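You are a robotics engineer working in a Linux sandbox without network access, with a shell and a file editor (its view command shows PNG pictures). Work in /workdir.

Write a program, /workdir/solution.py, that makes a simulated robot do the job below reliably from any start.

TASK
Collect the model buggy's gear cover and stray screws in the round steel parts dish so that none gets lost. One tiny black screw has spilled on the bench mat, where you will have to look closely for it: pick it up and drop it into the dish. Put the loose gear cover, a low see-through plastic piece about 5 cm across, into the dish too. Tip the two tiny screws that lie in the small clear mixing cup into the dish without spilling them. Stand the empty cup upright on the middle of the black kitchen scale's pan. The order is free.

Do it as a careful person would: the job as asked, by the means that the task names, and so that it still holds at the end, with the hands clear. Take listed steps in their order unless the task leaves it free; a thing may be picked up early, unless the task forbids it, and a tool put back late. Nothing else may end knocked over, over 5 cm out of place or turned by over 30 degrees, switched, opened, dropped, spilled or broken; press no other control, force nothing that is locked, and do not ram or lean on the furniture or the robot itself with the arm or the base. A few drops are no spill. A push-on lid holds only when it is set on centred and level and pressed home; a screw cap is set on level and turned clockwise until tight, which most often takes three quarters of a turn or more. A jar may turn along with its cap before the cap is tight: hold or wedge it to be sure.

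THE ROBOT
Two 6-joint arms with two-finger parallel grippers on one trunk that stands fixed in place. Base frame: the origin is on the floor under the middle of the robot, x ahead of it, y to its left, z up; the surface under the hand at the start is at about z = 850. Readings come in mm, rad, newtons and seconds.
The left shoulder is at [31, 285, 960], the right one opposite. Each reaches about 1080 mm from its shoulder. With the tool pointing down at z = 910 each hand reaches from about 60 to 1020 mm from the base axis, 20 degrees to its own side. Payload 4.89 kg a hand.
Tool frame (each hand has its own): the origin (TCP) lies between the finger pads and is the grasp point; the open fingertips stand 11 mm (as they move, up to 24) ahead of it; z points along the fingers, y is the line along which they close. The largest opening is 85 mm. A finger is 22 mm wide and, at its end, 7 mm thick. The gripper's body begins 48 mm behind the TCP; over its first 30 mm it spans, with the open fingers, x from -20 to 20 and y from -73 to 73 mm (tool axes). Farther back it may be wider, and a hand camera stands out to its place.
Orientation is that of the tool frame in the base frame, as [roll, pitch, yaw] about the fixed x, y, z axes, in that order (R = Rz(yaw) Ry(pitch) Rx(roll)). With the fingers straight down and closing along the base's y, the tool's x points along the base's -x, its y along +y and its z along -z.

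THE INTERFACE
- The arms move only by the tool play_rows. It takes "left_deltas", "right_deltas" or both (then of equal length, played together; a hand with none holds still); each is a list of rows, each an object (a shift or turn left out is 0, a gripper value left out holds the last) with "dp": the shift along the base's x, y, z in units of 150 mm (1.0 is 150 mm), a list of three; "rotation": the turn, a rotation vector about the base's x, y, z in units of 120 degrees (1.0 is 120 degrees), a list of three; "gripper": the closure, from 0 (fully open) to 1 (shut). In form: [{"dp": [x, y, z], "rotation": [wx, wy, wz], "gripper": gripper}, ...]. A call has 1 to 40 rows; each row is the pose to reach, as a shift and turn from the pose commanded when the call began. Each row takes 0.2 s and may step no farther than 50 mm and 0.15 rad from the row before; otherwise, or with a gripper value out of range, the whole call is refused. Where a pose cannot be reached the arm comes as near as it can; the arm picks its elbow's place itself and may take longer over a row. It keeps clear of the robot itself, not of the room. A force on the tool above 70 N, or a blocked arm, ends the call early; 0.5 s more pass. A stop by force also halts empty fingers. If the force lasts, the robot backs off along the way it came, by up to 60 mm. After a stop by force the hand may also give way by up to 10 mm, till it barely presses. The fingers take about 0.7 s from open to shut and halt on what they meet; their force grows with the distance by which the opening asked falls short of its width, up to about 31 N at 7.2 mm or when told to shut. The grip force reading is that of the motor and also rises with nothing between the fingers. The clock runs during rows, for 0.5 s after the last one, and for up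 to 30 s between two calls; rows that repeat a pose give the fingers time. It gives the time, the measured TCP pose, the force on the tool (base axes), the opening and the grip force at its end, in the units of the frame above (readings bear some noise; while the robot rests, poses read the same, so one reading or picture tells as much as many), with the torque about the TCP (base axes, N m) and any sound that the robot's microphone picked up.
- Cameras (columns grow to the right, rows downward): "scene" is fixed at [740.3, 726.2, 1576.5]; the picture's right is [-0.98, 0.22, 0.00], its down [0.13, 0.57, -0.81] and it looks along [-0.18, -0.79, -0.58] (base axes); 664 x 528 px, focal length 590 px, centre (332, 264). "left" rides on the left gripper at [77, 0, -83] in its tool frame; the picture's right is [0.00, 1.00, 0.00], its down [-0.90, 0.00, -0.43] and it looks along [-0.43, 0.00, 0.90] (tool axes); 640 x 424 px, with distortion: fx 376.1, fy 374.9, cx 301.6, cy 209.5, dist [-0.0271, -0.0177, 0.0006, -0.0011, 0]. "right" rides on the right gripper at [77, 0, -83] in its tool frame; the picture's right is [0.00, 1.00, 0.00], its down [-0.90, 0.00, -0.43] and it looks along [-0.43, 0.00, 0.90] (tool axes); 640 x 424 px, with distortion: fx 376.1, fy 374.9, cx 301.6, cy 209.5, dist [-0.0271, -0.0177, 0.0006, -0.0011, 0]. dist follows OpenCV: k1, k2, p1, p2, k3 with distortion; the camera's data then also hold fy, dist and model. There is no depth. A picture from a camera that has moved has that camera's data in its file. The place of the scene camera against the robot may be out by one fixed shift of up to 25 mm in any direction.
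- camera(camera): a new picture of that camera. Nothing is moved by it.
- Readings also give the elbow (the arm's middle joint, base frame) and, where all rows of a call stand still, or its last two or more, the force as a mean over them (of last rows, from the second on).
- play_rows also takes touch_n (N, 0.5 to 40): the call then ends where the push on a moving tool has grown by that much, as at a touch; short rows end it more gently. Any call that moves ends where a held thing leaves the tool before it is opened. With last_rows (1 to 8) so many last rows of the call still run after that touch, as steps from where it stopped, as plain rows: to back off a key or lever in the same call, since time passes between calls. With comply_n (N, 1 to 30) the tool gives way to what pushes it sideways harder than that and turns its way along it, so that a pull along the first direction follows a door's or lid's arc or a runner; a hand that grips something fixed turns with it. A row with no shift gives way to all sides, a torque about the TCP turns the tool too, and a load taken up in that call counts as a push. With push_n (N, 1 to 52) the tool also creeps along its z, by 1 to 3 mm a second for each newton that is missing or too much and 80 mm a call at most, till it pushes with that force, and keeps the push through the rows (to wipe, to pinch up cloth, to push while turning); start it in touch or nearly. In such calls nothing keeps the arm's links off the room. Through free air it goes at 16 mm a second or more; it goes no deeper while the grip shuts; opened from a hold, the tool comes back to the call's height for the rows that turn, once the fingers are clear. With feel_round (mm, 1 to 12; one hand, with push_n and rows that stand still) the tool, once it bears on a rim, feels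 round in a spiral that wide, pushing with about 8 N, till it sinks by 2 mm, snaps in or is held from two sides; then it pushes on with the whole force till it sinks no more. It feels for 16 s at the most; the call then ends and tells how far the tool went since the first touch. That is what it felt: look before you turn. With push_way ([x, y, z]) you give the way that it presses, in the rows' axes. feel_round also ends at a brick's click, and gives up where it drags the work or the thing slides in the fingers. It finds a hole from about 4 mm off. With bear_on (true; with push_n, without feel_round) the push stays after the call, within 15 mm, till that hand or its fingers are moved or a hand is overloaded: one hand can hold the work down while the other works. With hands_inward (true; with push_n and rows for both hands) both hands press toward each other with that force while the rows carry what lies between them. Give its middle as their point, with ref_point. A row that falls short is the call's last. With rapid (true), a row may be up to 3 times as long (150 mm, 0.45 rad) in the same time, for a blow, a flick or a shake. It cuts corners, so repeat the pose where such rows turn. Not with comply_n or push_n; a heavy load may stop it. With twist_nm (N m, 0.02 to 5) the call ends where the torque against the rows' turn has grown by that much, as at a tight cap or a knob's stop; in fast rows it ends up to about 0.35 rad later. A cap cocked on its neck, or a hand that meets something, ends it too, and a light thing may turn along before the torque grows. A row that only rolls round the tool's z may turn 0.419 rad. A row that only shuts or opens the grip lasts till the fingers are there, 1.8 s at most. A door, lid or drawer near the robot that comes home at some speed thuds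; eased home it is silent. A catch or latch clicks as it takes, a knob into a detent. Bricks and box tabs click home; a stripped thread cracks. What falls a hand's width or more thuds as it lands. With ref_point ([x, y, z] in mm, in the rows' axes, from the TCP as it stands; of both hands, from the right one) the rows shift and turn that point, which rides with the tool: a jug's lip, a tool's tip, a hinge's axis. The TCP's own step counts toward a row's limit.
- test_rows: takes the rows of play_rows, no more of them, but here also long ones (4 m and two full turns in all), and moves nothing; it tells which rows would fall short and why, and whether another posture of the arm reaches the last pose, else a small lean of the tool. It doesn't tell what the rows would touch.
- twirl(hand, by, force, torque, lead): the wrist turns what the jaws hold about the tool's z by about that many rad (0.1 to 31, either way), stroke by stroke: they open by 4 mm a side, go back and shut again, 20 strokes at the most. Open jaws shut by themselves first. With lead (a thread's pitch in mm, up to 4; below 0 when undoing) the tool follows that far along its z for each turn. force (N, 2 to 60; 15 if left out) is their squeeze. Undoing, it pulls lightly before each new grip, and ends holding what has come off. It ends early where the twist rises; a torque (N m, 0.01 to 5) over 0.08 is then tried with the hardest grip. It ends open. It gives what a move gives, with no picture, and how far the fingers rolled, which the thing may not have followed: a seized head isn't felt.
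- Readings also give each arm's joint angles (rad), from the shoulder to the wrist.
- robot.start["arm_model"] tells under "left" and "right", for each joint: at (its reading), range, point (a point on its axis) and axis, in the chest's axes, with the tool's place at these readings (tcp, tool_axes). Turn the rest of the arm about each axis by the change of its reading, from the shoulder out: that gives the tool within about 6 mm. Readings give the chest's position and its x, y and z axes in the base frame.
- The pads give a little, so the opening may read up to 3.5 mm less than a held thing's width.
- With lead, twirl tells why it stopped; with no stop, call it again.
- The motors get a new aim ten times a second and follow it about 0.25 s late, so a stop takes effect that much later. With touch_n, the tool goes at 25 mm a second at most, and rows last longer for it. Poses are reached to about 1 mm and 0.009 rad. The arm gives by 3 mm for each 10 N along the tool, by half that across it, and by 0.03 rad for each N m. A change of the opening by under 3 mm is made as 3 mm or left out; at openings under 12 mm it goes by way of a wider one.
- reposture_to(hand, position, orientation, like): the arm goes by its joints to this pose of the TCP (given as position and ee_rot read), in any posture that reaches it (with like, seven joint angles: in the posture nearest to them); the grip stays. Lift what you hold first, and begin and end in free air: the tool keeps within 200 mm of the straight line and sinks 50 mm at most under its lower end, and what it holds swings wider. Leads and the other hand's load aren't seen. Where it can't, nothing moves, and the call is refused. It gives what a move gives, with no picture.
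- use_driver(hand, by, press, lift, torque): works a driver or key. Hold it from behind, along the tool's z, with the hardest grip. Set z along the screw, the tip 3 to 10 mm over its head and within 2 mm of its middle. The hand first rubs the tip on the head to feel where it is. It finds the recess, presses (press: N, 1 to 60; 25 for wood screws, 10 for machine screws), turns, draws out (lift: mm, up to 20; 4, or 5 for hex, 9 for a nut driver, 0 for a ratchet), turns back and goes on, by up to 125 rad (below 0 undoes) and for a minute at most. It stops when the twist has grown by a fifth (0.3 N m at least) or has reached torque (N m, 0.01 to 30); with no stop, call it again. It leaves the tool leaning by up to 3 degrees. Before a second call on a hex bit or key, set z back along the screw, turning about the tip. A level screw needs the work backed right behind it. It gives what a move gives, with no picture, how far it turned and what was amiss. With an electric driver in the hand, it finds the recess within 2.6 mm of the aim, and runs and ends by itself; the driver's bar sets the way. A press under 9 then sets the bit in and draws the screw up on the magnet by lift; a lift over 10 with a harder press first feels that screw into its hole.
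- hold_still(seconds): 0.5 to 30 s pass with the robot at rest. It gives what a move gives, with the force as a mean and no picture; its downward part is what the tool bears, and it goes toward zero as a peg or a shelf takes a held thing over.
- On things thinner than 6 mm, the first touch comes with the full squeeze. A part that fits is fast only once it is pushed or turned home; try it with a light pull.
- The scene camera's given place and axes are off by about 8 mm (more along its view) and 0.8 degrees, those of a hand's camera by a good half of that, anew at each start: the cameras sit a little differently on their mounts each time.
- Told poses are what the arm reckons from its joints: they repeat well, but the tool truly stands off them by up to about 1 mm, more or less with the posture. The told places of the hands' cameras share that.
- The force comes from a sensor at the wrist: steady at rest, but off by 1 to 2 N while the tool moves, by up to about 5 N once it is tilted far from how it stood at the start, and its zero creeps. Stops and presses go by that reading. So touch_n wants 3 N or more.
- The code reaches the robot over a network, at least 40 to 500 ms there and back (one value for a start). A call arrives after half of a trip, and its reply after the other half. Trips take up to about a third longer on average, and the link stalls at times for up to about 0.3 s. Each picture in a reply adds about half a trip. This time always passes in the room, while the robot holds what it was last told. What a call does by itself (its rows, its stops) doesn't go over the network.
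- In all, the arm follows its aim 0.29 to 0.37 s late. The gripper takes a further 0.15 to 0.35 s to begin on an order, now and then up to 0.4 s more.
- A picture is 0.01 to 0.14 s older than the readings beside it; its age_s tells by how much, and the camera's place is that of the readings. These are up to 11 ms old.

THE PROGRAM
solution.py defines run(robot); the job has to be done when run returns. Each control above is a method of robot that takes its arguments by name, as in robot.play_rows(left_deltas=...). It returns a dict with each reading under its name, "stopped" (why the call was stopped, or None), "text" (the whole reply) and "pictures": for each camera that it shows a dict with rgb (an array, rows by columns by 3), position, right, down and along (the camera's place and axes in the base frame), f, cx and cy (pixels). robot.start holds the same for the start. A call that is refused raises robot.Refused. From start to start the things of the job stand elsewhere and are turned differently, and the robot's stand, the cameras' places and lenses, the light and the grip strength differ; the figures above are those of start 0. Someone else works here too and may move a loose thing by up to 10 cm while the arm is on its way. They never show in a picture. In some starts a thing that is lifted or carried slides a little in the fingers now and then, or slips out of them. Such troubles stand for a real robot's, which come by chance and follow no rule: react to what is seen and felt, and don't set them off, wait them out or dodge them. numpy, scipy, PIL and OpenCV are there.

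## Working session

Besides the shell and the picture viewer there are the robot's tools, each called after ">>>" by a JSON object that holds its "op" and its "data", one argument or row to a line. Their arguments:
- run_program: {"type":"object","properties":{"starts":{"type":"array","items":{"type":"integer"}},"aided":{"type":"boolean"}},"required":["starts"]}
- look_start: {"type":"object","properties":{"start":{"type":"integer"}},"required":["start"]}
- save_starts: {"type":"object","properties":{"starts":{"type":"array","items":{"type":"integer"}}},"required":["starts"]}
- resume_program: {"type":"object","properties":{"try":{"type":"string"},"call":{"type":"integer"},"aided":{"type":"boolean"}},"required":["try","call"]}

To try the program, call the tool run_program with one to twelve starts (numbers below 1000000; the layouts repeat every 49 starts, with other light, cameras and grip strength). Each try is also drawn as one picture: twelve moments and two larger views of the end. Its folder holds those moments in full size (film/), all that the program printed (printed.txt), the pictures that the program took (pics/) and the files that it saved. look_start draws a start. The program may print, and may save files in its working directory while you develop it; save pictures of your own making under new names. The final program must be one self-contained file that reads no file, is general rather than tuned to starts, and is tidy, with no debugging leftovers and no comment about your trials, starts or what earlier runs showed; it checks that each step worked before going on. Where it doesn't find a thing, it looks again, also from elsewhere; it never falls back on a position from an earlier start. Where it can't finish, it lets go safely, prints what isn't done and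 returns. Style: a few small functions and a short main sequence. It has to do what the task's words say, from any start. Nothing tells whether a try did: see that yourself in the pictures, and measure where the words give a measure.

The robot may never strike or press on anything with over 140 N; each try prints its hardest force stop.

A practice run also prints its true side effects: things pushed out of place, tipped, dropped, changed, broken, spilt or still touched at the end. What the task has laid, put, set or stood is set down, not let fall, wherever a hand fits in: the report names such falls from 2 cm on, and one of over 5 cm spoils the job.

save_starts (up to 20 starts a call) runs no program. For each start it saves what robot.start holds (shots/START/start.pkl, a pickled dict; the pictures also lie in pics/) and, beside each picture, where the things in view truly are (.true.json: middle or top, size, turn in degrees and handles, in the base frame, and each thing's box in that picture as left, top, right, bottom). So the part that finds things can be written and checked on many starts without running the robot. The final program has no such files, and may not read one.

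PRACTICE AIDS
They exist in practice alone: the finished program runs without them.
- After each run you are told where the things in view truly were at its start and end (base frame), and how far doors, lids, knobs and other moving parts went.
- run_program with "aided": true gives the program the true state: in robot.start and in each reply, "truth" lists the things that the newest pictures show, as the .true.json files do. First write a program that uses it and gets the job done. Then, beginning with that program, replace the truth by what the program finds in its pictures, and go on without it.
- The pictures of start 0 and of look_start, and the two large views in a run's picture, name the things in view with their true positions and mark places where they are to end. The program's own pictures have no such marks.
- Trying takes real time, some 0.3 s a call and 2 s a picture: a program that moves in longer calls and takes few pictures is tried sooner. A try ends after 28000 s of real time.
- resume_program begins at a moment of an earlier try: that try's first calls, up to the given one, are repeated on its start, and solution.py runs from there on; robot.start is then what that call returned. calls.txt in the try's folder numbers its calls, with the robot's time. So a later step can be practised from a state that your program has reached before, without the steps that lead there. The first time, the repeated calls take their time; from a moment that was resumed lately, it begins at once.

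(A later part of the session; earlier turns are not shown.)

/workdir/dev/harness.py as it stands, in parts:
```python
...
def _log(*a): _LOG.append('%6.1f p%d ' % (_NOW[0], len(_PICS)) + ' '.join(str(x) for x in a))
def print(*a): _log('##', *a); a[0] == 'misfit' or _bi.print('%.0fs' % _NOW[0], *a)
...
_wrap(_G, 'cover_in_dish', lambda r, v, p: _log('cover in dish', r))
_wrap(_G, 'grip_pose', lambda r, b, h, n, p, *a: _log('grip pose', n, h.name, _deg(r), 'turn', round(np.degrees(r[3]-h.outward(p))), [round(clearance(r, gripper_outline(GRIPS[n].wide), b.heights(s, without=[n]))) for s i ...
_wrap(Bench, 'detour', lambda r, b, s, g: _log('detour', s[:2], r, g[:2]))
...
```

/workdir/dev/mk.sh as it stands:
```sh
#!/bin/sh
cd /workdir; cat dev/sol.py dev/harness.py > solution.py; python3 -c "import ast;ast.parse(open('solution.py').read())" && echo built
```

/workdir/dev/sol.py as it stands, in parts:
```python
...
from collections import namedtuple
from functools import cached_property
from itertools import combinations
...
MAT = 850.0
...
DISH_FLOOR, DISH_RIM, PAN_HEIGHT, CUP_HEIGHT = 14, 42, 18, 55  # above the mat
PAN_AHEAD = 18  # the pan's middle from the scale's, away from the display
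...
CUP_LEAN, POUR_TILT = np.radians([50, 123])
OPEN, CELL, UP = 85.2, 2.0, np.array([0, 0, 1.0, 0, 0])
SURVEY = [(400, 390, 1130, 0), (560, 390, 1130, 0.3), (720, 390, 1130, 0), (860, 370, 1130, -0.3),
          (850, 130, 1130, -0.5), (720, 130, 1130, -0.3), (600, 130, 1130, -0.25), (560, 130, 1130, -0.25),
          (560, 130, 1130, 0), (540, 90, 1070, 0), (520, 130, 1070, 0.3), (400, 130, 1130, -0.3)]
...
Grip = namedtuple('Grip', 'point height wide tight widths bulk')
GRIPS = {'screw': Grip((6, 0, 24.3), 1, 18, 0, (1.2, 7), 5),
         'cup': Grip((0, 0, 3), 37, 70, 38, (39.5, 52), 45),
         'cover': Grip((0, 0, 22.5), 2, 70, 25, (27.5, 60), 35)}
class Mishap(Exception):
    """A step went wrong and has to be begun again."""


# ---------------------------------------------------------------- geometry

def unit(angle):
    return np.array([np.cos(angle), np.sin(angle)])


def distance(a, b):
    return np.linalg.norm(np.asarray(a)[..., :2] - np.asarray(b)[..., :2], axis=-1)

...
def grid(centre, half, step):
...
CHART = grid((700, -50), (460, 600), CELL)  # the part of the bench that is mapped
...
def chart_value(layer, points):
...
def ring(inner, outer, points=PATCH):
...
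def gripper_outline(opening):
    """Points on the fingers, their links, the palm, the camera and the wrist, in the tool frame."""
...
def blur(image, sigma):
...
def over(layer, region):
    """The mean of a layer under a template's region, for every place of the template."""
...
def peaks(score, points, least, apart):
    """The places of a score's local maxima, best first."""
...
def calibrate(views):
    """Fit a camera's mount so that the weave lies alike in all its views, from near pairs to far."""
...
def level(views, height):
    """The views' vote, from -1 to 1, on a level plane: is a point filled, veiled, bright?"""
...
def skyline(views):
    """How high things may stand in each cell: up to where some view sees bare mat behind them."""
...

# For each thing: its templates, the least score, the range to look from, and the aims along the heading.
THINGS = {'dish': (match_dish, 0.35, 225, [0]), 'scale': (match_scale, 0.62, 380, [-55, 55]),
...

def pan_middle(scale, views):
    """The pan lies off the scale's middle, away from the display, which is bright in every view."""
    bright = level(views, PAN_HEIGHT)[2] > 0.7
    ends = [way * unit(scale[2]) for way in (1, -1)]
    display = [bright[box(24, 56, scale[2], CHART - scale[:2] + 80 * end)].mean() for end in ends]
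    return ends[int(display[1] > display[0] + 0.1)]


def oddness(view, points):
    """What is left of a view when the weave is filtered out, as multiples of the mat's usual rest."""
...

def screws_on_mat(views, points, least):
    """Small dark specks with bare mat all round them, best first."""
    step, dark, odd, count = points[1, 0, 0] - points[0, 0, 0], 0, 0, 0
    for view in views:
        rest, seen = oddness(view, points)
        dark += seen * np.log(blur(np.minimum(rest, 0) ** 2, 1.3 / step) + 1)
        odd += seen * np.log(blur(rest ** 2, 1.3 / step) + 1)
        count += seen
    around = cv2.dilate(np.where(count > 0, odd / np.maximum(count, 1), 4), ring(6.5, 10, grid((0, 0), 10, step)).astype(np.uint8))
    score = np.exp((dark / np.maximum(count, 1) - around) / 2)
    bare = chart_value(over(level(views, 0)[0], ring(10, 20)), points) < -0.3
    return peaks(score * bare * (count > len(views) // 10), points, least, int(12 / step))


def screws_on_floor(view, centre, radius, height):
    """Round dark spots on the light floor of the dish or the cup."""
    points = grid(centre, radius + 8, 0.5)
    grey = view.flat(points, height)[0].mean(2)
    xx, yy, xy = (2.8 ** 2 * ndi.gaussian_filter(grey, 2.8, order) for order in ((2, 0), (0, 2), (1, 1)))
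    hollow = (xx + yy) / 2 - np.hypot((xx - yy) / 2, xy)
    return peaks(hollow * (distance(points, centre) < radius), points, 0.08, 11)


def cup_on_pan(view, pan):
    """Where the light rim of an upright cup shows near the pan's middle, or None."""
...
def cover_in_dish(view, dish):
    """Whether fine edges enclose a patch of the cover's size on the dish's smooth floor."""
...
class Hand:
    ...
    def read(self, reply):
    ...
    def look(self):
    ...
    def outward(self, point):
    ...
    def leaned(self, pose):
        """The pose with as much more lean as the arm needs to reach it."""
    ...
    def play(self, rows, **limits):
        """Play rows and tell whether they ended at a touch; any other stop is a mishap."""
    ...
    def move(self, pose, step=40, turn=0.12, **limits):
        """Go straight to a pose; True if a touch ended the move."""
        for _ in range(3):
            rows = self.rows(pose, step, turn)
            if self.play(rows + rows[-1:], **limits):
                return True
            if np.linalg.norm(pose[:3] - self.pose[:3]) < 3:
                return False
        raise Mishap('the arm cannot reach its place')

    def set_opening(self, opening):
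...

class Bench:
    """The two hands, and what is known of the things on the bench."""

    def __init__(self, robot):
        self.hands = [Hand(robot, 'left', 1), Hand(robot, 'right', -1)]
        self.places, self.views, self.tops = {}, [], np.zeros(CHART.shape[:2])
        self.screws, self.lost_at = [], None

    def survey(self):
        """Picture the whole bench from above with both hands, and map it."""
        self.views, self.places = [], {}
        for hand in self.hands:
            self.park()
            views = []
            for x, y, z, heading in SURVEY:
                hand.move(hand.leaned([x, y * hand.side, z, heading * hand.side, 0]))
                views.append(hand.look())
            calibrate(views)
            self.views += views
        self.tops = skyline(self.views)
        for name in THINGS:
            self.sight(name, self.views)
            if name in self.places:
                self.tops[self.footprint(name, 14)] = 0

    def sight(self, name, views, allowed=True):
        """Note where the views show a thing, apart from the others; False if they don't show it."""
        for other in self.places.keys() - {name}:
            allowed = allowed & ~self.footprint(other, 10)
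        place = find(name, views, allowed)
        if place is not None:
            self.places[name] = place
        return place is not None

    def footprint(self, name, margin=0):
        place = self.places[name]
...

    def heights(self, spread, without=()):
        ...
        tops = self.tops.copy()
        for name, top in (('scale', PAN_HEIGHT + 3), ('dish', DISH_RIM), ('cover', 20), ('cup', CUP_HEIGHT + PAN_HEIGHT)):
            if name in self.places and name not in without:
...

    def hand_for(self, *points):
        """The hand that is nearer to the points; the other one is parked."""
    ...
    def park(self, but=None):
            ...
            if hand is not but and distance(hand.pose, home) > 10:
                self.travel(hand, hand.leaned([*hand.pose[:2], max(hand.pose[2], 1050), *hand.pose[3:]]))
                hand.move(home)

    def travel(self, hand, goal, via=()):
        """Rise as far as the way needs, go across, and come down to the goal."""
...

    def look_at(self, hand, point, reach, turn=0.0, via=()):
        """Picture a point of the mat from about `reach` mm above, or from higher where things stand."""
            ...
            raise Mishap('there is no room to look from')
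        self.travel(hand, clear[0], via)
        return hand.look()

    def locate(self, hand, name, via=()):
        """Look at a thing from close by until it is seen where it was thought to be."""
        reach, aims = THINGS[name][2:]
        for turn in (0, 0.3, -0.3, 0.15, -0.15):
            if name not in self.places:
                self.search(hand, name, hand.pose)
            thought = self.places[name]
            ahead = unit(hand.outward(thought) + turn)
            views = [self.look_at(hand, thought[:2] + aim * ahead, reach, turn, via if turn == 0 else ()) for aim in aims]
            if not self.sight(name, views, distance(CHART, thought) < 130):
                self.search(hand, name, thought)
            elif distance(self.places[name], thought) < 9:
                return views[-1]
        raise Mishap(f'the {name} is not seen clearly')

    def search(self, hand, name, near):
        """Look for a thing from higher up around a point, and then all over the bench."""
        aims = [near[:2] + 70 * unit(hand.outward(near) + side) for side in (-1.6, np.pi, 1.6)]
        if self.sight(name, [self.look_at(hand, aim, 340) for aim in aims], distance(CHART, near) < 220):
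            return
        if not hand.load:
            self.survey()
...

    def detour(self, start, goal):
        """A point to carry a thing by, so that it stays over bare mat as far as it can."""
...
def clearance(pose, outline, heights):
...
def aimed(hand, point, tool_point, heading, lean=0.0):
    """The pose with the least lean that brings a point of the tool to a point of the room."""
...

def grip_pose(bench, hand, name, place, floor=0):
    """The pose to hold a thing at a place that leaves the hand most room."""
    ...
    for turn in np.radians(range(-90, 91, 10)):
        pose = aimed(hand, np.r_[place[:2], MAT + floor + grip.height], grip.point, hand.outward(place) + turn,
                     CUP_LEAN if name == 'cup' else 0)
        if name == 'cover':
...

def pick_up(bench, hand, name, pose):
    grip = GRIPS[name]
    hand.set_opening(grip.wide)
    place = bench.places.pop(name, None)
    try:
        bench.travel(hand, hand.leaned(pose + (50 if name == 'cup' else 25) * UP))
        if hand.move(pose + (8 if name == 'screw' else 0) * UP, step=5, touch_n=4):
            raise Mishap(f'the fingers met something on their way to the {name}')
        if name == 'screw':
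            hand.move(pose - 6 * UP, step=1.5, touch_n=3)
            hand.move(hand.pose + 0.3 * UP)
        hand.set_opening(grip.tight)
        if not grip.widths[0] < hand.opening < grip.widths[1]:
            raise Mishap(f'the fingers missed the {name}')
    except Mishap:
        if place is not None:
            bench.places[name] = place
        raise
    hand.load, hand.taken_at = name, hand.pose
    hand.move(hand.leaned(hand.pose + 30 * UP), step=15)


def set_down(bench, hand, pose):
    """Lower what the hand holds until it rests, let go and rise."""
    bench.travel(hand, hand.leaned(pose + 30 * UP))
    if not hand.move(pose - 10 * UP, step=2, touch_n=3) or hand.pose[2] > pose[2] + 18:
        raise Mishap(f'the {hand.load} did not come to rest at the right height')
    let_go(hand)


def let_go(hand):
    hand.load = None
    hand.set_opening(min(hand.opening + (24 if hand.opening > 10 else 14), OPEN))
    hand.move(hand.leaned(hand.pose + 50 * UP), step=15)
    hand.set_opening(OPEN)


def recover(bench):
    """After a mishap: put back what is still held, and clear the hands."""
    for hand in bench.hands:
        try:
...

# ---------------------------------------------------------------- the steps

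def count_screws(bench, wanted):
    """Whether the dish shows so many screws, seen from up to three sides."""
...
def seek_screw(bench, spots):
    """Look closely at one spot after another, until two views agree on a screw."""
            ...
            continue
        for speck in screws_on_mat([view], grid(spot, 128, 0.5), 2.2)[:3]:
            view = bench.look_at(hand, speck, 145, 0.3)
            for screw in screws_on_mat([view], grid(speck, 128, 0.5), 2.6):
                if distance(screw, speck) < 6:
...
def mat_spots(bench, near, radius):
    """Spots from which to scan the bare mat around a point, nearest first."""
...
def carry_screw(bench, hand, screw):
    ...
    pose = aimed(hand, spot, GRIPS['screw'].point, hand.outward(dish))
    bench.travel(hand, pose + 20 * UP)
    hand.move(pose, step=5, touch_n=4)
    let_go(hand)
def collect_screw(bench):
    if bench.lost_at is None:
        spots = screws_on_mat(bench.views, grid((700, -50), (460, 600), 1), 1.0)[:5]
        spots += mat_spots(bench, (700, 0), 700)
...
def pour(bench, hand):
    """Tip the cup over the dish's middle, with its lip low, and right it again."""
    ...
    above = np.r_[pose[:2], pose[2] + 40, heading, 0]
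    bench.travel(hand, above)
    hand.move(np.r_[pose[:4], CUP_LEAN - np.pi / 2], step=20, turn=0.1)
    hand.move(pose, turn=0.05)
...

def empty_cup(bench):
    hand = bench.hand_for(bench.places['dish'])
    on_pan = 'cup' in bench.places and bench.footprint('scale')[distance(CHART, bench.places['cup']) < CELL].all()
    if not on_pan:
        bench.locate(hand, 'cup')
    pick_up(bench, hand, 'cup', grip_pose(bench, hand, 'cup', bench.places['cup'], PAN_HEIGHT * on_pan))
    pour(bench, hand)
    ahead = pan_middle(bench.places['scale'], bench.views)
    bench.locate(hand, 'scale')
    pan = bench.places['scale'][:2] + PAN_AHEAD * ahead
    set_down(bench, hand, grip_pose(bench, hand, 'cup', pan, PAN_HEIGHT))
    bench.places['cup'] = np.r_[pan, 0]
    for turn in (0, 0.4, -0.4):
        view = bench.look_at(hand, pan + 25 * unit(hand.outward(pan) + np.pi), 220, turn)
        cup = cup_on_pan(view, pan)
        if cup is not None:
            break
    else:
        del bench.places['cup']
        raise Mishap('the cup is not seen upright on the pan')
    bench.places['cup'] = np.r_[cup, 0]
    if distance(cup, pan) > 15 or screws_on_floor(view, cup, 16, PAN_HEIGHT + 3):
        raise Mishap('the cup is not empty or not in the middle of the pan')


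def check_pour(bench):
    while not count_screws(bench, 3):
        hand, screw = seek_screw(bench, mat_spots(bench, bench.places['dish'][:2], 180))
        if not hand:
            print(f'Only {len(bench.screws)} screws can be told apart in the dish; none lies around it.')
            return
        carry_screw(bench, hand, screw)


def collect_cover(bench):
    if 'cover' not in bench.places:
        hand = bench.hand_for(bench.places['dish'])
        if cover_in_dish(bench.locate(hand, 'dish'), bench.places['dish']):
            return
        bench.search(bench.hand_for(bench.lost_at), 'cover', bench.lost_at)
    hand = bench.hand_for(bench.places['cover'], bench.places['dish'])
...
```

View /workdir/dev/m.png

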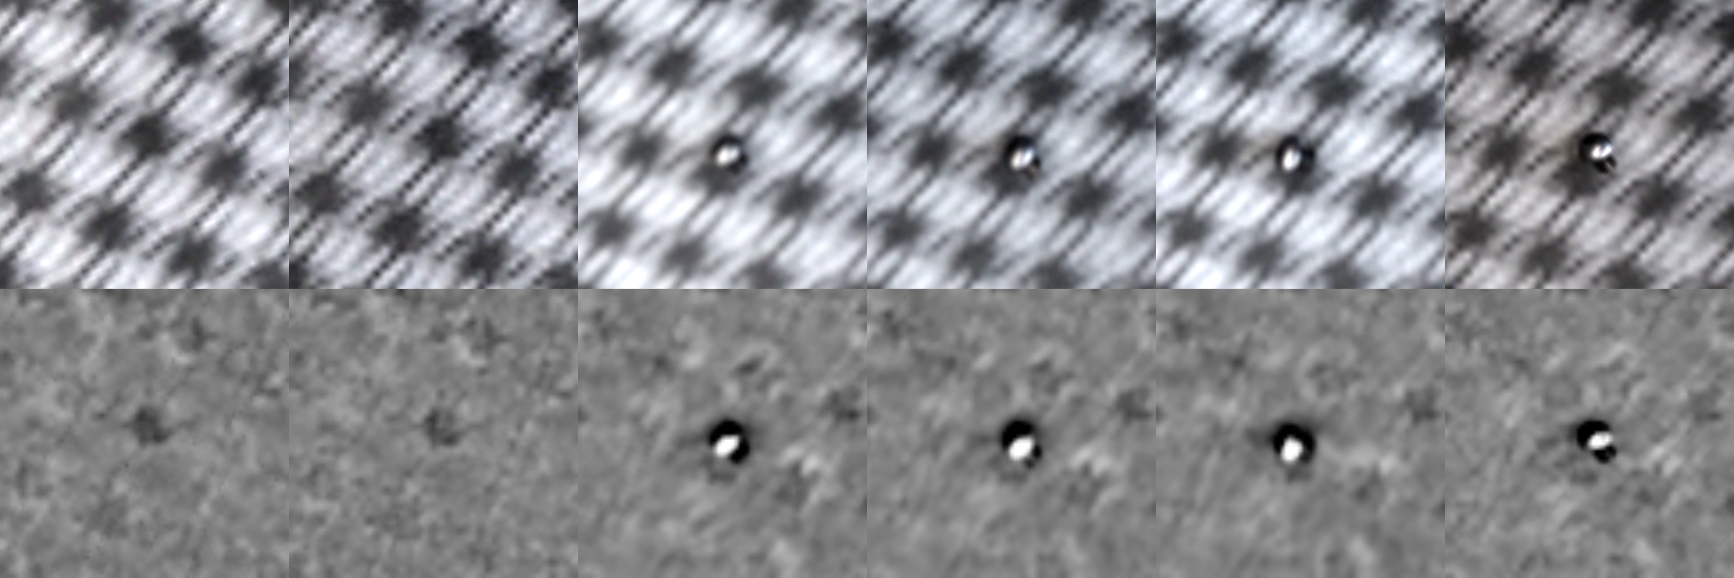

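```bash
cd /workdir/dev; cat > ed.py <<'E'
class Ed:
    def __init__(s,f='/workdir/dev/sol.py'): s.f=f; s.s=open(f).read()
    def rep(s,a,b):
        assert s.s.count(a)==1,(s.s.count(a),a); s.s=s.s.replace(a,b)
    def span(s,a,b,new):
        assert s.s.count(a)==1,(s.s.count(a),a); i=s.s.index(a); j=s.s.index(b,i+1) if b else len(s.s); s.s=s.s[:i]+new+s.s[j:]
    def save(s): open(s.f,'w').write(s.s)
E
python3 - <<'E'
from ed import Ed
e=Ed()
e.rep("(1.2, 7), 5)","(0.5, 7.5), 5)")
e.rep('''    """A step went wrong and has to be begun again."""
''','''    """A step went wrong and has to be begun again."""


class Missing(Mishap):
    """A thing was not found, so the whole bench has to be looked over again."""


class Places(dict):
    def __missing__(self, name):
        raise Missing(f'the {name} was not found')
''')
e.span("def screws_on_mat","def screws_on_floor",'''def screws_on_mat(views, points, least):
    """Small, mostly dark specks that stand out from bare mat all round them, best first."""
    step, speck, stir, count = points[1, 0, 0] - points[0, 0, 0], 0, 0, 0
    for view in views:
        rest, seen = oddness(view, points)
        speck += seen * np.log(blur(rest ** 2 * np.where(rest < 0, 1, 0.3), 1.3 / step) + 1)
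        stir += seen * np.log(blur(rest ** 2, 1.3 / step) + 1)
        count += seen
    enough, count = count > len(views) // 10, np.maximum(count, 1)
    around = cv2.dilate(np.where(enough, stir / count, 4), ring(6.5, 10, grid((0, 0), 10, step)).astype(np.uint8))
    score = np.exp((speck / count - np.maximum(around, 2.5)) / 2)
    bare = chart_value(over(level(views, 0)[0], ring(10, 20)), points) < -0.3
    return peaks(score * bare * enough, points, least, int(12 / step))


''')
e.span("# For each thing: its templates","def pan_middle",'''# For each thing: its templates, the least score from close by, the range to look from, and the aims along the heading.
THINGS = {'dish': (match_dish, 0.33, 225, [0]), 'scale': (match_scale, 0.7, 380, [-55, 55]),
          'cup': (match_cup, 0.65, 195, [0]), 'cover': (match_cover, 0.66, 170, [0])}


def find(name, views, allowed):
    """A thing's [x, y, angle] at its best match in the allowed cells, or None."""
    match, least = THINGS[name][:2]
    least = 0.55 if len(views) > 2 else least
    score, angle = max(((score * allowed, angle) for score, angle in match(views)), key=lambda m: m[0].max())
    return np.r_[peaks(score, CHART, least, 9)[0], angle] if score.max() > least else None


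''')
e.span("class Bench:","    def footprint",'''class Bench:
    """The two hands, and what is known of the things on the bench."""

    def __init__(self, robot):
        self.hands = [Hand(robot, 'left', 1), Hand(robot, 'right', -1)]
        self.places, self.views, self.tops = Places(), [], np.zeros(CHART.shape[:2])
        self.possible = {name: np.ones(CHART.shape[:2], bool) for name in THINGS}
        self.cup_floor, self.screws, self.lost_at = 0, [], None

    def survey(self):
        """Picture the whole bench from above with both hands, and map it."""
        self.views, self.places = [], Places({'cup': self.places['cup']} if self.cup_floor else {})
        for hand in self.hands:
            self.park()
            views = []
            for x, y, z, heading in SURVEY:
                hand.move(hand.leaned([x, y * hand.side, z, heading * hand.side, 0]))
                views.append(hand.look())
            calibrate(views)
            self.views += views
        self.tops = skyline(self.views)
        for name in THINGS:
            if name in self.places or self.sight(name, self.views, self.possible[name]):
                self.tops[self.footprint(name, 14)] = 0

    def sight(self, name, views, allowed):
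        """Note where the views show a thing, apart from the others; False if they don't show it."""
        for other in self.places.keys() - {name, 'cup' if self.cup_floor else name}:
            allowed = allowed & ~self.footprint(other, 10)
        place = find(name, views, allowed)
        if place is not None:
            self.places[name] = place
        return place is not None

''')
e.rep("('cup', CUP_HEIGHT + PAN_HEIGHT))","('cup', CUP_HEIGHT + self.cup_floor))")
e.rep("self.travel(hand, hand.leaned([*hand.pose[:2], max(hand.pose[2], 1050), *hand.pose[3:]]))\n                hand.move(home)","self.hover(hand, home)")
e.span("    def travel(","    def look_at",'''    def hover(self, hand, goal, via=()):
        """Rise as far as the way needs, and go across to the goal or to a point above it."""
        heights, outline = self.heights(16), gripper_outline(hand.opening)
        stops = [hand.pose, *[np.r_[point, MAT, (hand.pose + goal)[3:] / 2] for point in via], goal]
        way = [a + part * (b - a) for a, b in zip(stops, stops[1:]) for part in np.linspace(0, 1, 30)]
        safe = max(pose[2] - clearance(pose, outline, heights) for pose in way) + 20 + hand.bulk / 2
        for stop in stops:
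            hand.move(hand.leaned(stop + max(safe - stop[2], 0) * UP))

''')
e.rep("""        self.travel(hand, clear[0], via)
""","""        self.hover(hand, clear[0], via)
        hand.move(clear[0])
""")
e.span("    def locate(","    def detour",'''    def locate(self, hand, name, via=()):
        """Look at a thing from close by until it is seen where it was thought to be."""
        reach, aims = THINGS[name][2:]
        for turn in (0, 0.3, -0.3, 0.15, -0.15):
            thought = self.places[name]
            ahead = unit(hand.outward(thought) + turn)
            views = [self.look_at(hand, thought[:2] + aim * ahead, reach, turn, () if turn else via) for aim in aims]
            if not self.sight(name, views, distance(CHART, thought) < 130):
                self.search(hand, name, thought)
            elif distance(self.places[name], thought) < 9:
                return views[-1]
        self.possible[name] &= distance(CHART, thought) > 20
        raise Missing(f'the {name} is not seen clearly')

    def search(self, hand, name, near):
        """Look for a thing from higher up and from three sides of a point."""
        aims = [near[:2] + 70 * unit(hand.outward(near) + side) for side in (-1.6, np.pi, 1.6)]
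        if not self.sight(name, [self.look_at(hand, aim, 340) for aim in aims], distance(CHART, near) < 220):
            raise Missing(f'the {name} is not where it was looked for')

''')
e.rep("""        for _ in range(3):
            rows = self.rows(pose, step, turn)
            if self.play(rows + rows[-1:], **limits):
                return True
            if np.linalg.norm(pose[:3] - self.pose[:3]) < 3:
                return False
        raise""","""        for slack in (0.2, 3, 3, 4):
            if np.linalg.norm((pose - self.pose) * [1, 1, 1, 50, 50]) < slack:
                return False
            rows = self.rows(pose, step, turn)
            if self.play(rows + rows[-1:], **limits):
                return True
        raise""")
e.rep("def grip_pose(bench, hand, name, place, floor=0):","def grip_pose(bench, hand, name, place, floor=0, lean=0.0):")
e.rep("""hand.outward(place) + turn,
                     CUP_LEAN if name == 'cup' else 0)""","""hand.outward(place) + turn, lean)""")
e.span("def pick_up","# ---------------------------------------------------------------- the steps",'''def pick_up(bench, hand, name, pose):
    grip = GRIPS[name]
    bench.hover(hand, pose)
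    hand.set_opening(grip.wide)
    if hand.move(pose + (8 if name == 'screw' else 0) * UP, step=5, touch_n=4):
        raise Mishap(f'the fingers met something on their way to the {name}')
    if name == 'screw':
        hand.move(pose - 6 * UP, step=1.5, touch_n=3)
        hand.move(hand.pose + 0.3 * UP)
    hand.set_opening(grip.tight)
    if not grip.widths[0] < hand.opening < grip.widths[1]:
        raise Mishap(f'the fingers missed the {name}')
    hand.load, hand.taken_at = name, hand.pose
    bench.places.pop(name, None)
    hand.move(hand.leaned(hand.pose + 25 * UP), step=12)


def set_down(bench, hand, pose):
    """Lower what the hand holds until it rests, let go and rise."""
    bench.hover(hand, pose)
    early = hand.move(pose + 18 * UP, step=5, touch_n=4)
    if early or not hand.move(pose - 10 * UP, step=1.5, touch_n=3):
        raise Mishap(f'the {hand.load} did not come to rest at the right height')
    let_go(hand)


def let_go(hand):
    hand.load = None
    hand.set_opening(min(hand.opening + 16, OPEN))
    hand.move(hand.leaned(hand.pose + 55 * UP), step=15)
    hand.set_opening(OPEN)


def recover(bench):
    """After a mishap: put back what is still held, and clear the hands."""
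    for hand in bench.hands:
        if hand.load:
            with suppress(Mishap):
                set_down(bench, hand, hand.taken_at)
            bench.lost_at = hand.pose
        if hand.opening < OPEN - 3:
            bench.lost_at = hand.pose
            with suppress(Mishap):
                let_go(hand)


''')
e.rep("from functools import","from contextlib import suppress\nfrom functools import")
e.rep("0.5), 2.2)[:3]","0.5), 1.8)[:3]"); e.rep("0.5), 2.6):","0.5), 2.0):"); e.rep("(460, 600), 1), 1.0)[:5]","(460, 600), 1), 0.7)[:5]")
e.rep("""    bench.travel(hand, pose + 20 * UP)
    hand.move(pose, step=5""","""    bench.hover(hand, pose)
    hand.move(pose, step=5""")
e.rep("    bench.travel(hand, above)\n","    bench.hover(hand, above)\n")
e.span("def empty_cup",None,'''def empty_cup(bench):
    hand = bench.hand_for(bench.places['dish'])
    if 'cup' not in bench.places and bench.lost_at is not None:
        bench.search(hand, 'cup', bench.lost_at)
    if not bench.cup_floor:
        bench.locate(hand, 'cup')
    pick_up(bench, hand, 'cup', grip_pose(bench, hand, 'cup', bench.places['cup'], bench.cup_floor, CUP_LEAN))
    bench.cup_floor = 0
    pour(bench, hand)
    ahead = pan_middle(bench.places['scale'], bench.views)
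    bench.locate(hand, 'scale')
    pan = bench.places['scale'][:2] + PAN_AHEAD * ahead
    set_down(bench, hand, grip_pose(bench, hand, 'cup', pan, PAN_HEIGHT, CUP_LEAN))
    for turn in (0, 0.4, -0.4):
        view = bench.look_at(hand, pan + 25 * unit(hand.outward(pan) + np.pi), 220, turn)
        cup = cup_on_pan(view, pan)
        if cup is not None:
            break
    else:
        raise Mishap('the cup is not seen upright on the pan')
    bench.places['cup'], bench.cup_floor = np.r_[cup, 0], PAN_HEIGHT
    if distance(cup, pan) > 15 or screws_on_floor(view, cup, 16, PAN_HEIGHT + 3):
        raise Mishap('the cup is not empty or not in the middle of the pan')


def check_pour(bench):
    if count_screws(bench, 3):
        return
    hand, screw = seek_screw(bench, mat_spots(bench, bench.places['dish'][:2], 180))
    if hand:
        carry_screw(bench, hand, screw)
        raise Mishap('a screw lay beside the dish')
    print(f'Only {len(bench.screws)} screws can be told apart in the dish; none lies around it.')


def holds_cover(bench):
    hand = bench.hand_for(bench.places['dish'])
    view = bench.locate(hand, 'dish')
    dish = bench.places['dish']
    return cover_in_dish(view, dish) or any(cover_in_dish(bench.look_at(hand, dish, 200, turn), dish) for turn in (0.9, -0.9))


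def collect_cover(bench):
    if 'cover' not in bench.places and bench.lost_at is not None:
        if holds_cover(bench):
            return
        bench.search(bench.hand_for(bench.lost_at), 'cover', bench.lost_at)
    hand = bench.hand_for(bench.places['cover'], bench.places['dish'])
    bench.locate(hand, 'cover')
    lean = grip_pose(bench, hand, 'cover', bench.places['dish'], DISH_RIM)[4]
    pick_up(bench, hand, 'cover', grip_pose(bench, hand, 'cover', bench.places['cover'], lean=lean))
    bench.locate(hand, 'dish', bench.detour(hand.pose, bench.places['dish']))
    dish, taken = bench.places['dish'], hand.taken_at
    spots = [dish[:2] + 14 * unit(angle) for angle in np.radians(range(0, 360, 30))]
    spot = max(spots, key=lambda s: min([distance(s, screw) for screw in bench.screws], default=0))
    point = np.r_[spot, MAT + DISH_FLOOR + 2 + 11 * np.sin(taken[4])]
    set_down(bench, hand, aimed(hand, point, GRIPS['cover'].point, hand.outward(dish), taken[4]))
    if not holds_cover(bench):
        raise Mishap('the cover is not seen in the dish')


def attempt(bench, step, tries=6):
    """Try a step until its own checks pass, with a new survey whenever something is missing."""
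    bench.lost_at, unmapped = None, not bench.views
    for _ in range(tries):
        try:
            if unmapped:
                bench.survey()
                unmapped = False
            return step(bench)
        except Mishap as mishap:
            print(f'{step.__name__}: {mishap}')
            unmapped |= isinstance(mishap, Missing)
            recover(bench)
    print(f'Not done: {step.__name__}.')


def run(robot):
    bench = Bench(robot)
    for step in (collect_screw, empty_cup, check_pour, collect_cover):
        attempt(bench, step)
    bench.park()
''')
e.save()
e=Ed('harness.py'); e.rep("lambda r, b, h, n, p, *a: _log('grip pose'","lambda r, b, h, n, p, *a, **k: _log('grip pose'"); e.save()
E
./mk.sh
```

```text
built
```

>>> {"op": "run_program", "data": {
  "starts": [49,50,53,55,58,59],
  "aided": true
}}

```text
start 49: the program ran to its end; ended at 558 s after 343 calls; force stops 0; side effects: beaker tipped; picture: runs/010_start49/film.png
truly, at the start (base frame, mm): steel parts dish middle [593.0, -108.0, 871.0], turned -27.0 degrees; clear gear cover middle [957.0, -35.0, 858.0], turned -21.0 degrees; mixing cup middle [410.0, 52.0, 878.0], turned 170.0 degrees; kitchen scale pan top [508.0, 190.0, 868.0], turned -90.0 degrees; kitchen scale middle [490.0, 190.0, 859.0], turned -90.0 degrees; kitchen scale tare button middle [404.0, 135.0, 869.0], slid to -0.0 (shut 0.0, open 2.0); ribbed front wheel middle [688.0, 248.0, 877.0], turned -3.0 degrees; steering knuckle middle [688.0, 241.0, 877.0], turned to -0.0 degrees (shut -25.0, open 25.0); front suspension arm middle [686.0, 214.0, 875.0], turned to -0.1 degrees (shut -2.0, open 11.0); tie rod middle [702.0, 218.0, 877.0], slid to -0.0 (shut -7.0, open 7.0); front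 suspension arm middle [688.0, 137.0, 875.0], turned to -0.1 degrees (shut -2.0, open 11.0); steering bellcrank middle [714.0, 186.0, 872.0], turned to -0.0 degrees (shut -25.0, open 25.0); steering knuckle middle [690.0, 109.0, 877.0], turned to -0.0 degrees (shut -25.0, open 25.0); tie rod middle [705.0, 132.0, 877.0], slid to -0.0 (shut -7.0, open 7.0); steering bellcrank middle [715.0, 166.0, 872.0], turned to -0.0 degrees (shut -25.0, open 25.0); ribbed front wheel middle [690.0, 100.0, 877.0], turned 0.0 degrees
truly, at the end (base frame, mm): steel parts dish middle [593.0, -108.0, 871.0], turned -27.0 degrees; clear gear cover middle [585.0, -97.0, 873.0], turned -6.0 degrees; mixing cup middle [518.0, 196.0, 889.0], turned 147.0 degrees; kitchen scale pan top [508.0, 190.0, 868.0], turned -90.0 degrees
truly, parts that move: kitchen scale tare button slides from 0 (shut) to 2 (open) mm: -0 at the start, -0 to -0 on the way, -0 at the end; steering knuckle turns from -25 (shut) to 25 (open) degrees: -0 at the start, -0 to -0 on the way, -0 at the end; front suspension arm turns from -2 (shut) to 11 (open) degrees: -0.1 at the start, -0.1 to -0.1 on the way, -0.1 at the end; tie rod slides from -7 (shut) to 7 (open) mm: -0 at the start, -0 to -0 on the way, -0 at the end; front suspension arm turns from -2 (shut) to 11 (open) degrees: -0.1 at the start, -0.1 to -0.1 on the way, -0.1 at the end; steering bellcrank turns from -25 (shut) to 25 (open) degrees: -0 at the start, -0 to -0 on the way, -0 at the end; steering knuckle turns from -25 (shut) to 25 (open) degrees: -0 at the start, -0 to -0 on the way, -0 at the end; steering bellcrank turns from -25 (shut) to 25 (open) degrees: -0 at the start, -0 to -0 on the way, -0 at the end
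111s collect_screw: the fingers missed the screw
200s empty_cup: the cup slipped out of the fingers
236s empty_cup: the cup slipped out of the fingers
322s empty_cup: the cup is not seen upright on the pan
332s empty_cup: the cup is not where it was looked for
422s empty_cup: the cup is not where it was looked for
508s empty_cup: the cup is not where it was looked for
508s Not done: empty_cup.
end 558s 110 pics

start 50: the program ran to its end; ended at 717 s after 361 calls; force stops 0; side effects: beaker tipped; picture: runs/010_start50/film.png
truly, at the start (base frame, mm): steel parts dish middle [441.0, -257.0, 871.0], turned -23.0 degrees; clear gear cover middle [949.0, -1.0, 858.0], turned -74.0 degrees; mixing cup middle [501.0, -21.0, 878.0], turned -40.0 degrees; kitchen scale pan top [458.0, 290.0, 868.0], turned -90.0 degrees; kitchen scale tare button middle [354.0, 235.0, 869.0], slid to -0.0 (shut 0.0, open 2.0); kitchen scale middle [440.0, 290.0, 859.0], turned -90.0 degrees; ribbed front wheel middle [640.0, 200.0, 877.0], turned 0.0 degrees; front suspension arm middle [638.0, 237.0, 875.0], turned to -0.1 degrees (shut -2.0, open 11.0); tie rod middle [655.0, 232.0, 877.0], slid to -0.0 (shut -7.0, open 7.0); battery pack middle [615.0, -280.0, 858.0], turned -10.0 degrees; steering rack middle [652.0, 276.0, 870.0], slid to -0.0 (shut -7.0, open 7.0); front suspension arm middle [636.0, 314.0, 875.0], turned to -0.1 degrees (shut -2.0, open 11.0); drag link middle [678.0, 258.0, 879.0], slid to -0.0 (shut -6.0, open 6.0); battery pack middle [610.0, -210.0, 858.0], turned -102.0 degrees; steering bellcrank middle [665.0, 266.0, 872.0], turned to -0.0 degrees (shut -25.0, open 25.0); steering bellcrank middle [664.0, 286.0, 872.0],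 turned to -0.0 degrees (shut -25.0, open 25.0)
truly, at the end (base frame, mm): motor screw middle [455.0, -267.0, 866.0], turned -127.0 degrees; steel parts dish middle [441.0, -257.0, 871.0], turned -23.0 degrees; clear gear cover middle [431.0, -255.0, 873.0], turned -120.0 degrees; mixing cup middle [459.0, 291.0, 896.0], turned -24.0 degrees; cover screw middle [449.0, -281.0, 865.0], turned 167.0 degrees; cover screw middle [454.0, -277.0, 866.0], turned -53.0 degrees; kitchen scale pan top [458.0, 290.0, 868.0], turned -90.0 degrees
truly, parts that move: kitchen scale tare button slides from 0 (shut) to 2 (open) mm: -0 at the start, -0 to -0 on the way, -0 at the end; front suspension arm turns from -2 (shut) to 11 (open) degrees: -0.1 at the start, -0.1 to -0.1 on the way, -0.1 at the end; tie rod slides from -7 (shut) to 7 (open) mm: -0 at the start, -0 to -0 on the way, -0 at the end; steering rack slides from -7 (shut) to 7 (open) mm: -0 at the start, -0 to -0 on the way, -0 at the end; front suspension arm turns from -2 (shut) to 11 (open) degrees: -0.1 at the start, -0.1 to -0.1 on the way, -0.1 at the end; drag link slides from -6 (shut) to 6 (open) mm: -0 at the start, -0 to -0 on the way, -0 at the end; steering bellcrank turns from -25 (shut) to 25 (open) degrees: -0 at the start, -0 to -0 on the way, -0 at the end; steering bellcrank turns from -25 (shut) to 25 (open) degrees: -0 at the start, -0 to -0 on the way, -0 at the end
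216s empty_cup: the cup slipped out of the fingers
318s empty_cup: the cup is not seen upright on the pan
331s empty_cup: the cup is not where it was looked for
436s empty_cup: the cup is not where it was looked for
540s empty_cup: the cup is not where it was looked for
644s empty_cup: the cup is not where it was looked for
644s Not done: empty_cup.
end 717s 128 pics

start 53: the program ran to its end; ended at 2232 s after 1168 calls; force stops 0; side effects: beaker tipped; picture: runs/010_start53/film.png
truly, at the start (base frame, mm): steel parts dish middle [543.0, -310.0, 871.0], turned 27.0 degrees; clear gear cover middle [892.0, -145.0, 858.0], turned 111.0 degrees; mixing cup middle [550.0, 5.0, 878.0], turned 87.0 degrees; kitchen scale pan top [558.0, 190.0, 868.0], turned -90.0 degrees; kitchen scale tare button middle [454.0, 135.0, 869.0], slid to -0.0 (shut 0.0, open 2.0); battery pack middle [710.0, -310.0, 858.0], turned -102.0 degrees; battery pack middle [715.0, -380.0, 858.0], turned -10.0 degrees
truly, at the end (base frame, mm): steel parts dish middle [543.0, -310.0, 871.0], turned 27.0 degrees; clear gear cover middle [539.0, -297.0, 873.0], turned 160.0 degrees; mixing cup middle [561.0, 192.0, 896.0], turned 77.0 degrees; kitchen scale pan top [558.0, 190.0, 868.0], turned -90.0 degrees
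truly, parts that move: kitchen scale tare button slides from 0 (shut) to 2 (open) mm: -0 at the start, -0 to -0 on the way, -0 at the end; servo tester switch slides from 0 (shut) to 8 (open) mm: 0 at the start, 0 to 0 on the way, 0 at the end; servo tester knob turns from -70 (shut) to 70 (open) degrees: -0 at the start, -0 to -0 on the way, -0 at the end; front suspension arm turns from -2 (shut) to 11 (open) degrees: -0.1 at the start, -0.1 to -0.1 on the way, -0.1 at the end; tie rod slides from -7 (shut) to 7 (open) mm: -0 at the start, -0 to -0 on the way, -0 at the end; steering bellcrank turns from -25 (shut) to 25 (open) degrees: -0 at the start, -0 to -0 on the way, -0 at the end; steering rack slides from -7 (shut) to 7 (open) mm: -0 at the start, -0 to -0 on the way, -0 at the end; steering bellcrank turns from -25 (shut) to 25 (open) degrees: -0 at the start, -0 to -0 on the way, -0 at the end
107s collect_screw: the fingers missed the screw
138s collect_screw: the screw slipped out of the fingers
163s collect_screw: the screw slipped out of the fingers
705s collect_screw: the spilled screw is not seen in the dish
1229s collect_screw: the spilled screw is not seen in the dish
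1763s collect_screw: the spilled screw is not seen in the dish
1763s Not done: collect_screw.
1801s empty_cup: the cup slipped out of the fingers
1884s empty_cup: the cup is not seen upright on the pan
1893s empty_cup: the cup is not where it was looked for
1968s empty_cup: the cup is not where it was looked for
2044s empty_cup: the cup is not where it was looked for
2120s empty_cup: the cup is not where it was looked for
2120s Not done: empty_cup.
2171s Only 2 screws can be told apart in the dish; none lies around it.
end 2232s 322 pics

start 55: the program ran to its end; ended at 245 s after 135 calls; force stops 0; side effects: none; picture: runs/010_start55/film.png
truly, at the start (base frame, mm): steel parts dish middle [534.0, -260.0, 871.0], turned 158.0 degrees; clear gear cover middle [752.0, -207.0, 858.0], turned -141.0 degrees; mixing cup middle [490.0, -33.0, 878.0], turned -69.0 degrees; kitchen scale pan top [558.0, 140.0, 868.0], turned -90.0 degrees; kitchen scale middle [540.0, 140.0, 859.0], turned -90.0 degrees; kitchen scale tare button middle [454.0, 85.0, 869.0], slid to -0.0 (shut 0.0, open 2.0); front suspension arm middle [736.0, 164.0, 875.0], turned to -0.1 degrees (shut -2.0, open 11.0); ribbed front wheel middle [738.0, 198.0, 877.0], turned -3.0 degrees; battery pack middle [715.0, -430.0, 858.0], turned -10.0 degrees; tie rod middle [752.0, 169.0, 877.0], slid to -0.0 (shut -7.0, open 7.0); battery pack middle [710.0, -360.0, 858.0], turned -102.0 degrees; front suspension arm middle [738.0, 87.0, 875.0], turned to -0.1 degrees (shut -2.0, open 11.0); steering rack middle [752.0, 126.0, 870.0], slid to -0.0 (shut -7.0, open 7.0); steering knuckle middle [740.0, 60.0, 877.0], turned to -0.0 degrees (shut -25.0, open 25.0); tie rod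 middle [755.0, 82.0, 877.0], slid to -0.0 (shut -7.0, open 7.0); ribbed front wheel middle [740.0, 50.0, 877.0], turned 0.0 degrees
truly, at the end (base frame, mm): steel parts dish middle [534.0, -260.0, 871.0], turned 158.0 degrees; clear gear cover middle [521.0, -269.0, 873.0], turned 152.0 degrees; mixing cup middle [560.0, 143.0, 896.0], turned -58.0 degrees; kitchen scale pan top [558.0, 140.0, 868.0], turned -90.0 degrees
truly, parts that move: kitchen scale tare button slides from 0 (shut) to 2 (open) mm: -0 at the start, -0 to -0 on the way, -0 at the end; front suspension arm turns from -2 (shut) to 11 (open) degrees: -0.1 at the start, -0.1 to -0.1 on the way, -0.1 at the end; tie rod slides from -7 (shut) to 7 (open) mm: -0 at the start, -0 to -0 on the way, -0 at the end; front suspension arm turns from -2 (shut) to 11 (open) degrees: -0.1 at the start, -0.1 to -0.1 on the way, -0.1 at the end; steering rack slides from -7 (shut) to 7 (open) mm: -0 at the start, -0 to -0 on the way, -0 at the end; steering knuckle turns from -25 (shut) to 25 (open) degrees: -0 at the start, -0 to -0 on the way, -0 at the end; charger mode dial turns from 0 (shut) to 90 (open) degrees: 0 at the start, 0 to 0 on the way, 0 at the end; servo tester switch slides from 0 (shut) to 8 (open) mm: 0 at the start, 0 to 0 on the way, 0 at the end
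end 245s 37 pics

start 58: the program ran to its end; ended at 443 s after 232 calls; force stops 0; side effects: none; picture: runs/010_start58/film.png
truly, at the start (base frame, mm): steel parts dish middle [434.0, -242.0, 871.0], turned -108.0 degrees; clear gear cover middle [982.0, 200.0, 858.0], turned -91.0 degrees; mixing cup middle [463.0, 39.0, 878.0], turned -125.0 degrees; kitchen scale pan top [508.0, 190.0, 868.0], turned -90.0 degrees; kitchen scale tare button middle [404.0, 135.0, 869.0], slid to -0.0 (shut 0.0, open 2.0); kitchen scale middle [490.0, 190.0, 859.0], turned -90.0 degrees
truly, at the end (base frame, mm): motor screw middle [451.0, -242.0, 866.0], turned 131.0 degrees; steel parts dish middle [434.0, -242.0, 871.0], turned -108.0 degrees; clear gear cover middle [427.0, -235.0, 873.0], turned -128.0 degrees; mixing cup middle [509.0, 190.0, 896.0], turned -126.0 degrees; cover screw middle [452.0, -258.0, 865.0], turned 151.0 degrees; cover screw middle [427.0, -258.0, 865.0], turned -74.0 degrees; kitchen scale pan top [508.0, 190.0, 868.0], turned -90.0 degrees
truly, parts that move: kitchen scale tare button slides from 0 (shut) to 2 (open) mm: -0 at the start, -0 to -0 on the way, -0 at the end; steering knuckle turns from -25 (shut) to 25 (open) degrees: -0 at the start, -0 to -0 on the way, -0 at the end; servo tester switch slides from 0 (shut) to 8 (open) mm: 0 at the start, 0 to 0 on the way, 0 at the end; front suspension arm turns from -2 (shut) to 11 (open) degrees: -0.1 at the start, -0.1 to -0.1 on the way, -0.1 at the end; servo tester knob turns from -70 (shut) to 70 (open) degrees: -0 at the start, -0 to -0 on the way, -0 at the end; front suspension arm turns from -2 (shut) to 11 (open) degrees: -0.1 at the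 start, -0.1 to -0.1 on the way, -0.1 at the end; steering bellcrank turns from -25 (shut) to 25 (open) degrees: -0 at the start, -0 to -0 on the way, -0 at the end; steering bellcrank turns from -25 (shut) to 25 (open) degrees: -0 at the start, -0 to -0 on the way, -0 at the end
190s empty_cup: the cup did not come to rest at the right height
286s empty_cup: the cup did not come to rest at the right height
end 443s 55 pics

start 59: the program ran to its end; ended at 259 s after 137 calls; force stops 0; side effects: none; picture: runs/010_start59/film.png
truly, at the start (base frame, mm): steel parts dish middle [562.0, -425.0, 871.0], turned 138.0 degrees; clear gear cover middle [945.0, -161.0, 858.0], turned 163.0 degrees; mixing cup middle [499.0, -44.0, 878.0], turned 44.0 degrees; kitchen scale pan top [558.0, 190.0, 868.0], turned -90.0 degrees; battery pack middle [710.0, -310.0, 858.0], turned -102.0 degrees; pliers middle [688.0, 608.0, 858.0], turned -84.0 degrees
truly, at the end (base frame, mm): steel parts dish middle [562.0, -425.0, 871.0], turned 138.0 degrees; clear gear cover middle [550.0, -417.0, 873.0], turned -144.0 degrees; mixing cup middle [559.0, 191.0, 896.0], turned 53.0 degrees; kitchen scale pan top [558.0, 190.0, 868.0], turned -90.0 degrees
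truly, parts that move: kitchen scale tare button slides from 0 (shut) to 2 (open) mm: -0 at the start, -0 to -0 on the way, -0 at the end; servo tester switch slides from 0 (shut) to 8 (open) mm: 0 at the start, 0 to 0 on the way, 0 at the end; servo tester knob turns from -70 (shut) to 70 (open) degrees: -0 at the start, -0 to -0 on the way, -0 at the end; front suspension arm turns from -2 (shut) to 11 (open) degrees: -0.1 at the start, -0.1 to -0.1 on the way, -0.1 at the end; tie rod slides from -7 (shut) to 7 (open) mm: -0 at the start, -0 to -0 on the way, -0 at the end; steering bellcrank turns from -25 (shut) to 25 (open) degrees: -0 at the start, -0 to -0 on the way, -0 at the end; front suspension arm turns from -2 (shut) to 11 (open) degrees: -0.1 at the start, -0.1 to -0.1 on the way, -0.1 at the end; front suspension arm turns from -2 (shut) to 11 (open) degrees: -0.1 at the start, -0.1 to -0.1 on the way, -0.1 at the end
end 259s 37 pics
```

```bash
cd /workdir; cat > dev/sum.sh <<'E'
#!/bin/sh
# short digest of logs
for d in /workdir/runs/$1_*; do echo "== $d"; grep -E "$2" $d/log.txt | cut -c1-${3:-150}; done
E
chmod +x dev/sum.sh; dev/sum.sh 010 "## [a-l,n-z,A-Z]|STOP|SOUND|short|grip (0|25|38) |None score"
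```

```text
== /workdir/runs/010_start49
 111.2 p26 grip 0 0.0
 111.2 p26 ## collect_screw: the fingers missed the screw
 139.2 p28 grip 0 5.1
 174.1 p31 grip 38 43.5
 199.8 p32 STOP stopped in row 13 (right hand): the held thing left the tool; the commanded pose is now the measured one [260.2, 539.9, 1199.5] [500.6
 199.8 p32 SOUND thud
 199.8 p32 ## empty_cup: the cup slipped out of the fingers
 233.8 p37 grip 38 44.5
 235.7 p37 STOP stopped in row 4 (right hand): the held thing left the tool; the commanded pose is now the measured one [260.4, 539.7, 1199.5] [633.1,
 235.7 p37 ## empty_cup: the cup slipped out of the fingers
 264.6 p41 grip 38 44.0
 322.0 p47 ## empty_cup: the cup is not seen upright on the pan
 331.7 p50 find cup 3 None score 0.09 err None
 331.7 p50 ## empty_cup: the cup is not where it was looked for
 411.8 p75 find cup 1 None score 0.52 err None
 421.8 p78 find cup 3 None score 0.30 err None
 421.8 p78 ## empty_cup: the cup is not where it was looked for
 498.0 p103 find cup 1 None score 0.52 err None
 507.9 p106 find cup 3 None score 0.28 err None
 507.9 p106 ## empty_cup: the cup is not where it was looked for
 507.9 p106 ## Not done: empty_cup.
 527.9 p108 grip 25 33.9
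== /workdir/runs/010_start50
 137.2 p26 grip 0 6.1
 186.9 p29 grip 38 44.0
 216.2 p30 STOP stopped in row 13 (right hand): the held thing left the tool; the commanded pose is now the measured one [259.7, 539.9, 1199.8] [426.2
 216.2 p30 SOUND thud
 216.2 p30 ## empty_cup: the cup slipped out of the fingers
 250.7 p34 grip 38 42.9
 318.4 p40 ## empty_cup: the cup is not seen upright on the pan
 331.2 p43 find cup 3 None score 0.17 err None
 331.2 p43 ## empty_cup: the cup is not where it was looked for
 406.9 p67 find cup 24 None score 0.38 err None
 435.9 p70 find cup 3 None score 0.09 err None
 435.9 p70 ## empty_cup: the cup is not where it was looked for
 513.2 p94 find cup 24 None score 0.38 err None
 540.3 p97 find cup 3 None score 0.09 err None
 540.3 p97 ## empty_cup: the cup is not where it was looked for
 618.0 p121 find cup 24 None score 0.37 err None
 644.5 p124 find cup 3 None score 0.18 err None
 644.5 p124 ## empty_cup: the cup is not where it was looked for
 644.5 p124 ## Not done: empty_cup.
 674.2 p126 grip 25 33.9
== /workdir/runs/010_start53
 106.8 p26 grip 0 0.0
 106.8 p26 ## collect_screw: the fingers missed the screw
 134.1 p28 grip 0 5.7
 138.0 p28 STOP stopped in row 3 (right hand): the held thing left the tool; the commanded pose is now the measured one [260.5, 539.9, 1200.6] [822.7,
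 138.0 p28 ## collect_screw: the screw slipped out of the fingers
 161.5 p30 grip 0 1.1
 162.6 p30 STOP stopped in row 4 (right hand): the held thing left the tool; the commanded pose is now the measured one [260.3, 540.1, 1200.6] [917.6,
 162.6 p30 ## collect_screw: the screw slipped out of the fingers
 705.0 p89 ## collect_screw: the spilled screw is not seen in the dish
1229.2 p148 ## collect_screw: the spilled screw is not seen in the dish
1762.7 p207 ## collect_screw: the spilled screw is not seen in the dish
1762.7 p207 ## Not done: collect_screw.
1776.7 p208 grip 38 44.5
1800.8 p209 STOP stopped in row 11 (right hand): the held thing left the tool; the commanded pose is now the measured one [259.8, 539.5, 1199.3] [526.
1800.8 p209 SOUND thud
1800.8 p209 ## empty_cup: the cup slipped out of the fingers
1828.4 p213 grip 38 42.2
1883.7 p219 ## empty_cup: the cup is not seen upright on the pan
1893.0 p222 find cup 3 None score 0.09 err None
1893.0 p222 ## empty_cup: the cup is not where it was looked for
1946.5 p246 find cup 24 None score 0.50 err None
1968.5 p249 find cup 3 None score 0.09 err None
1968.5 p249 ## empty_cup: the cup is not where it was looked for
2021.9 p273 find cup 24 None score 0.50 err None
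2044.4 p276 find cup 3 None score 0.09 err None
2044.4 p276 ## empty_cup: the cup is not where it was looked for
2097.9 p300 find cup 24 None score 0.50 err None
2120.1 p303 find cup 3 None score 0.09 err None
2120.1 p303 ## empty_cup: the cup is not where it was looked for
2120.1 p303 ## Not done: empty_cup.
2171.1 p315 ## Only 2 screws can be told apart in the dish; none lies around it.
2176.1 p316 find cover 1 None score 0.64 err None
2204.2 p320 grip 25 34.6
== /workdir/runs/010_start55
 109.3 p26 grip 0 4.4
 144.4 p29 grip 38 44.5
 216.2 p35 grip 25 34.7
== /workdir/runs/010_start58
 110.6 p26 grip 0 4.8
 146.2 p29 grip 38 44.4
 189.6 p32 ## empty_cup: the cup did not come to rest at the right height
 219.9 p36 find cup 1 None score 0.53 err None
 243.9 p40 grip 38 44.9
 286.2 p43 ## empty_cup: the cup did not come to rest at the right height
 325.4 p47 grip 38 44.0
 406.0 p53 grip 25 35.2
== /workdir/runs/010_start59
 110.6 p26 grip 0 4.8
 147.0 p29 grip 38 44.0
 229.7 p35 grip 25 49.2
```

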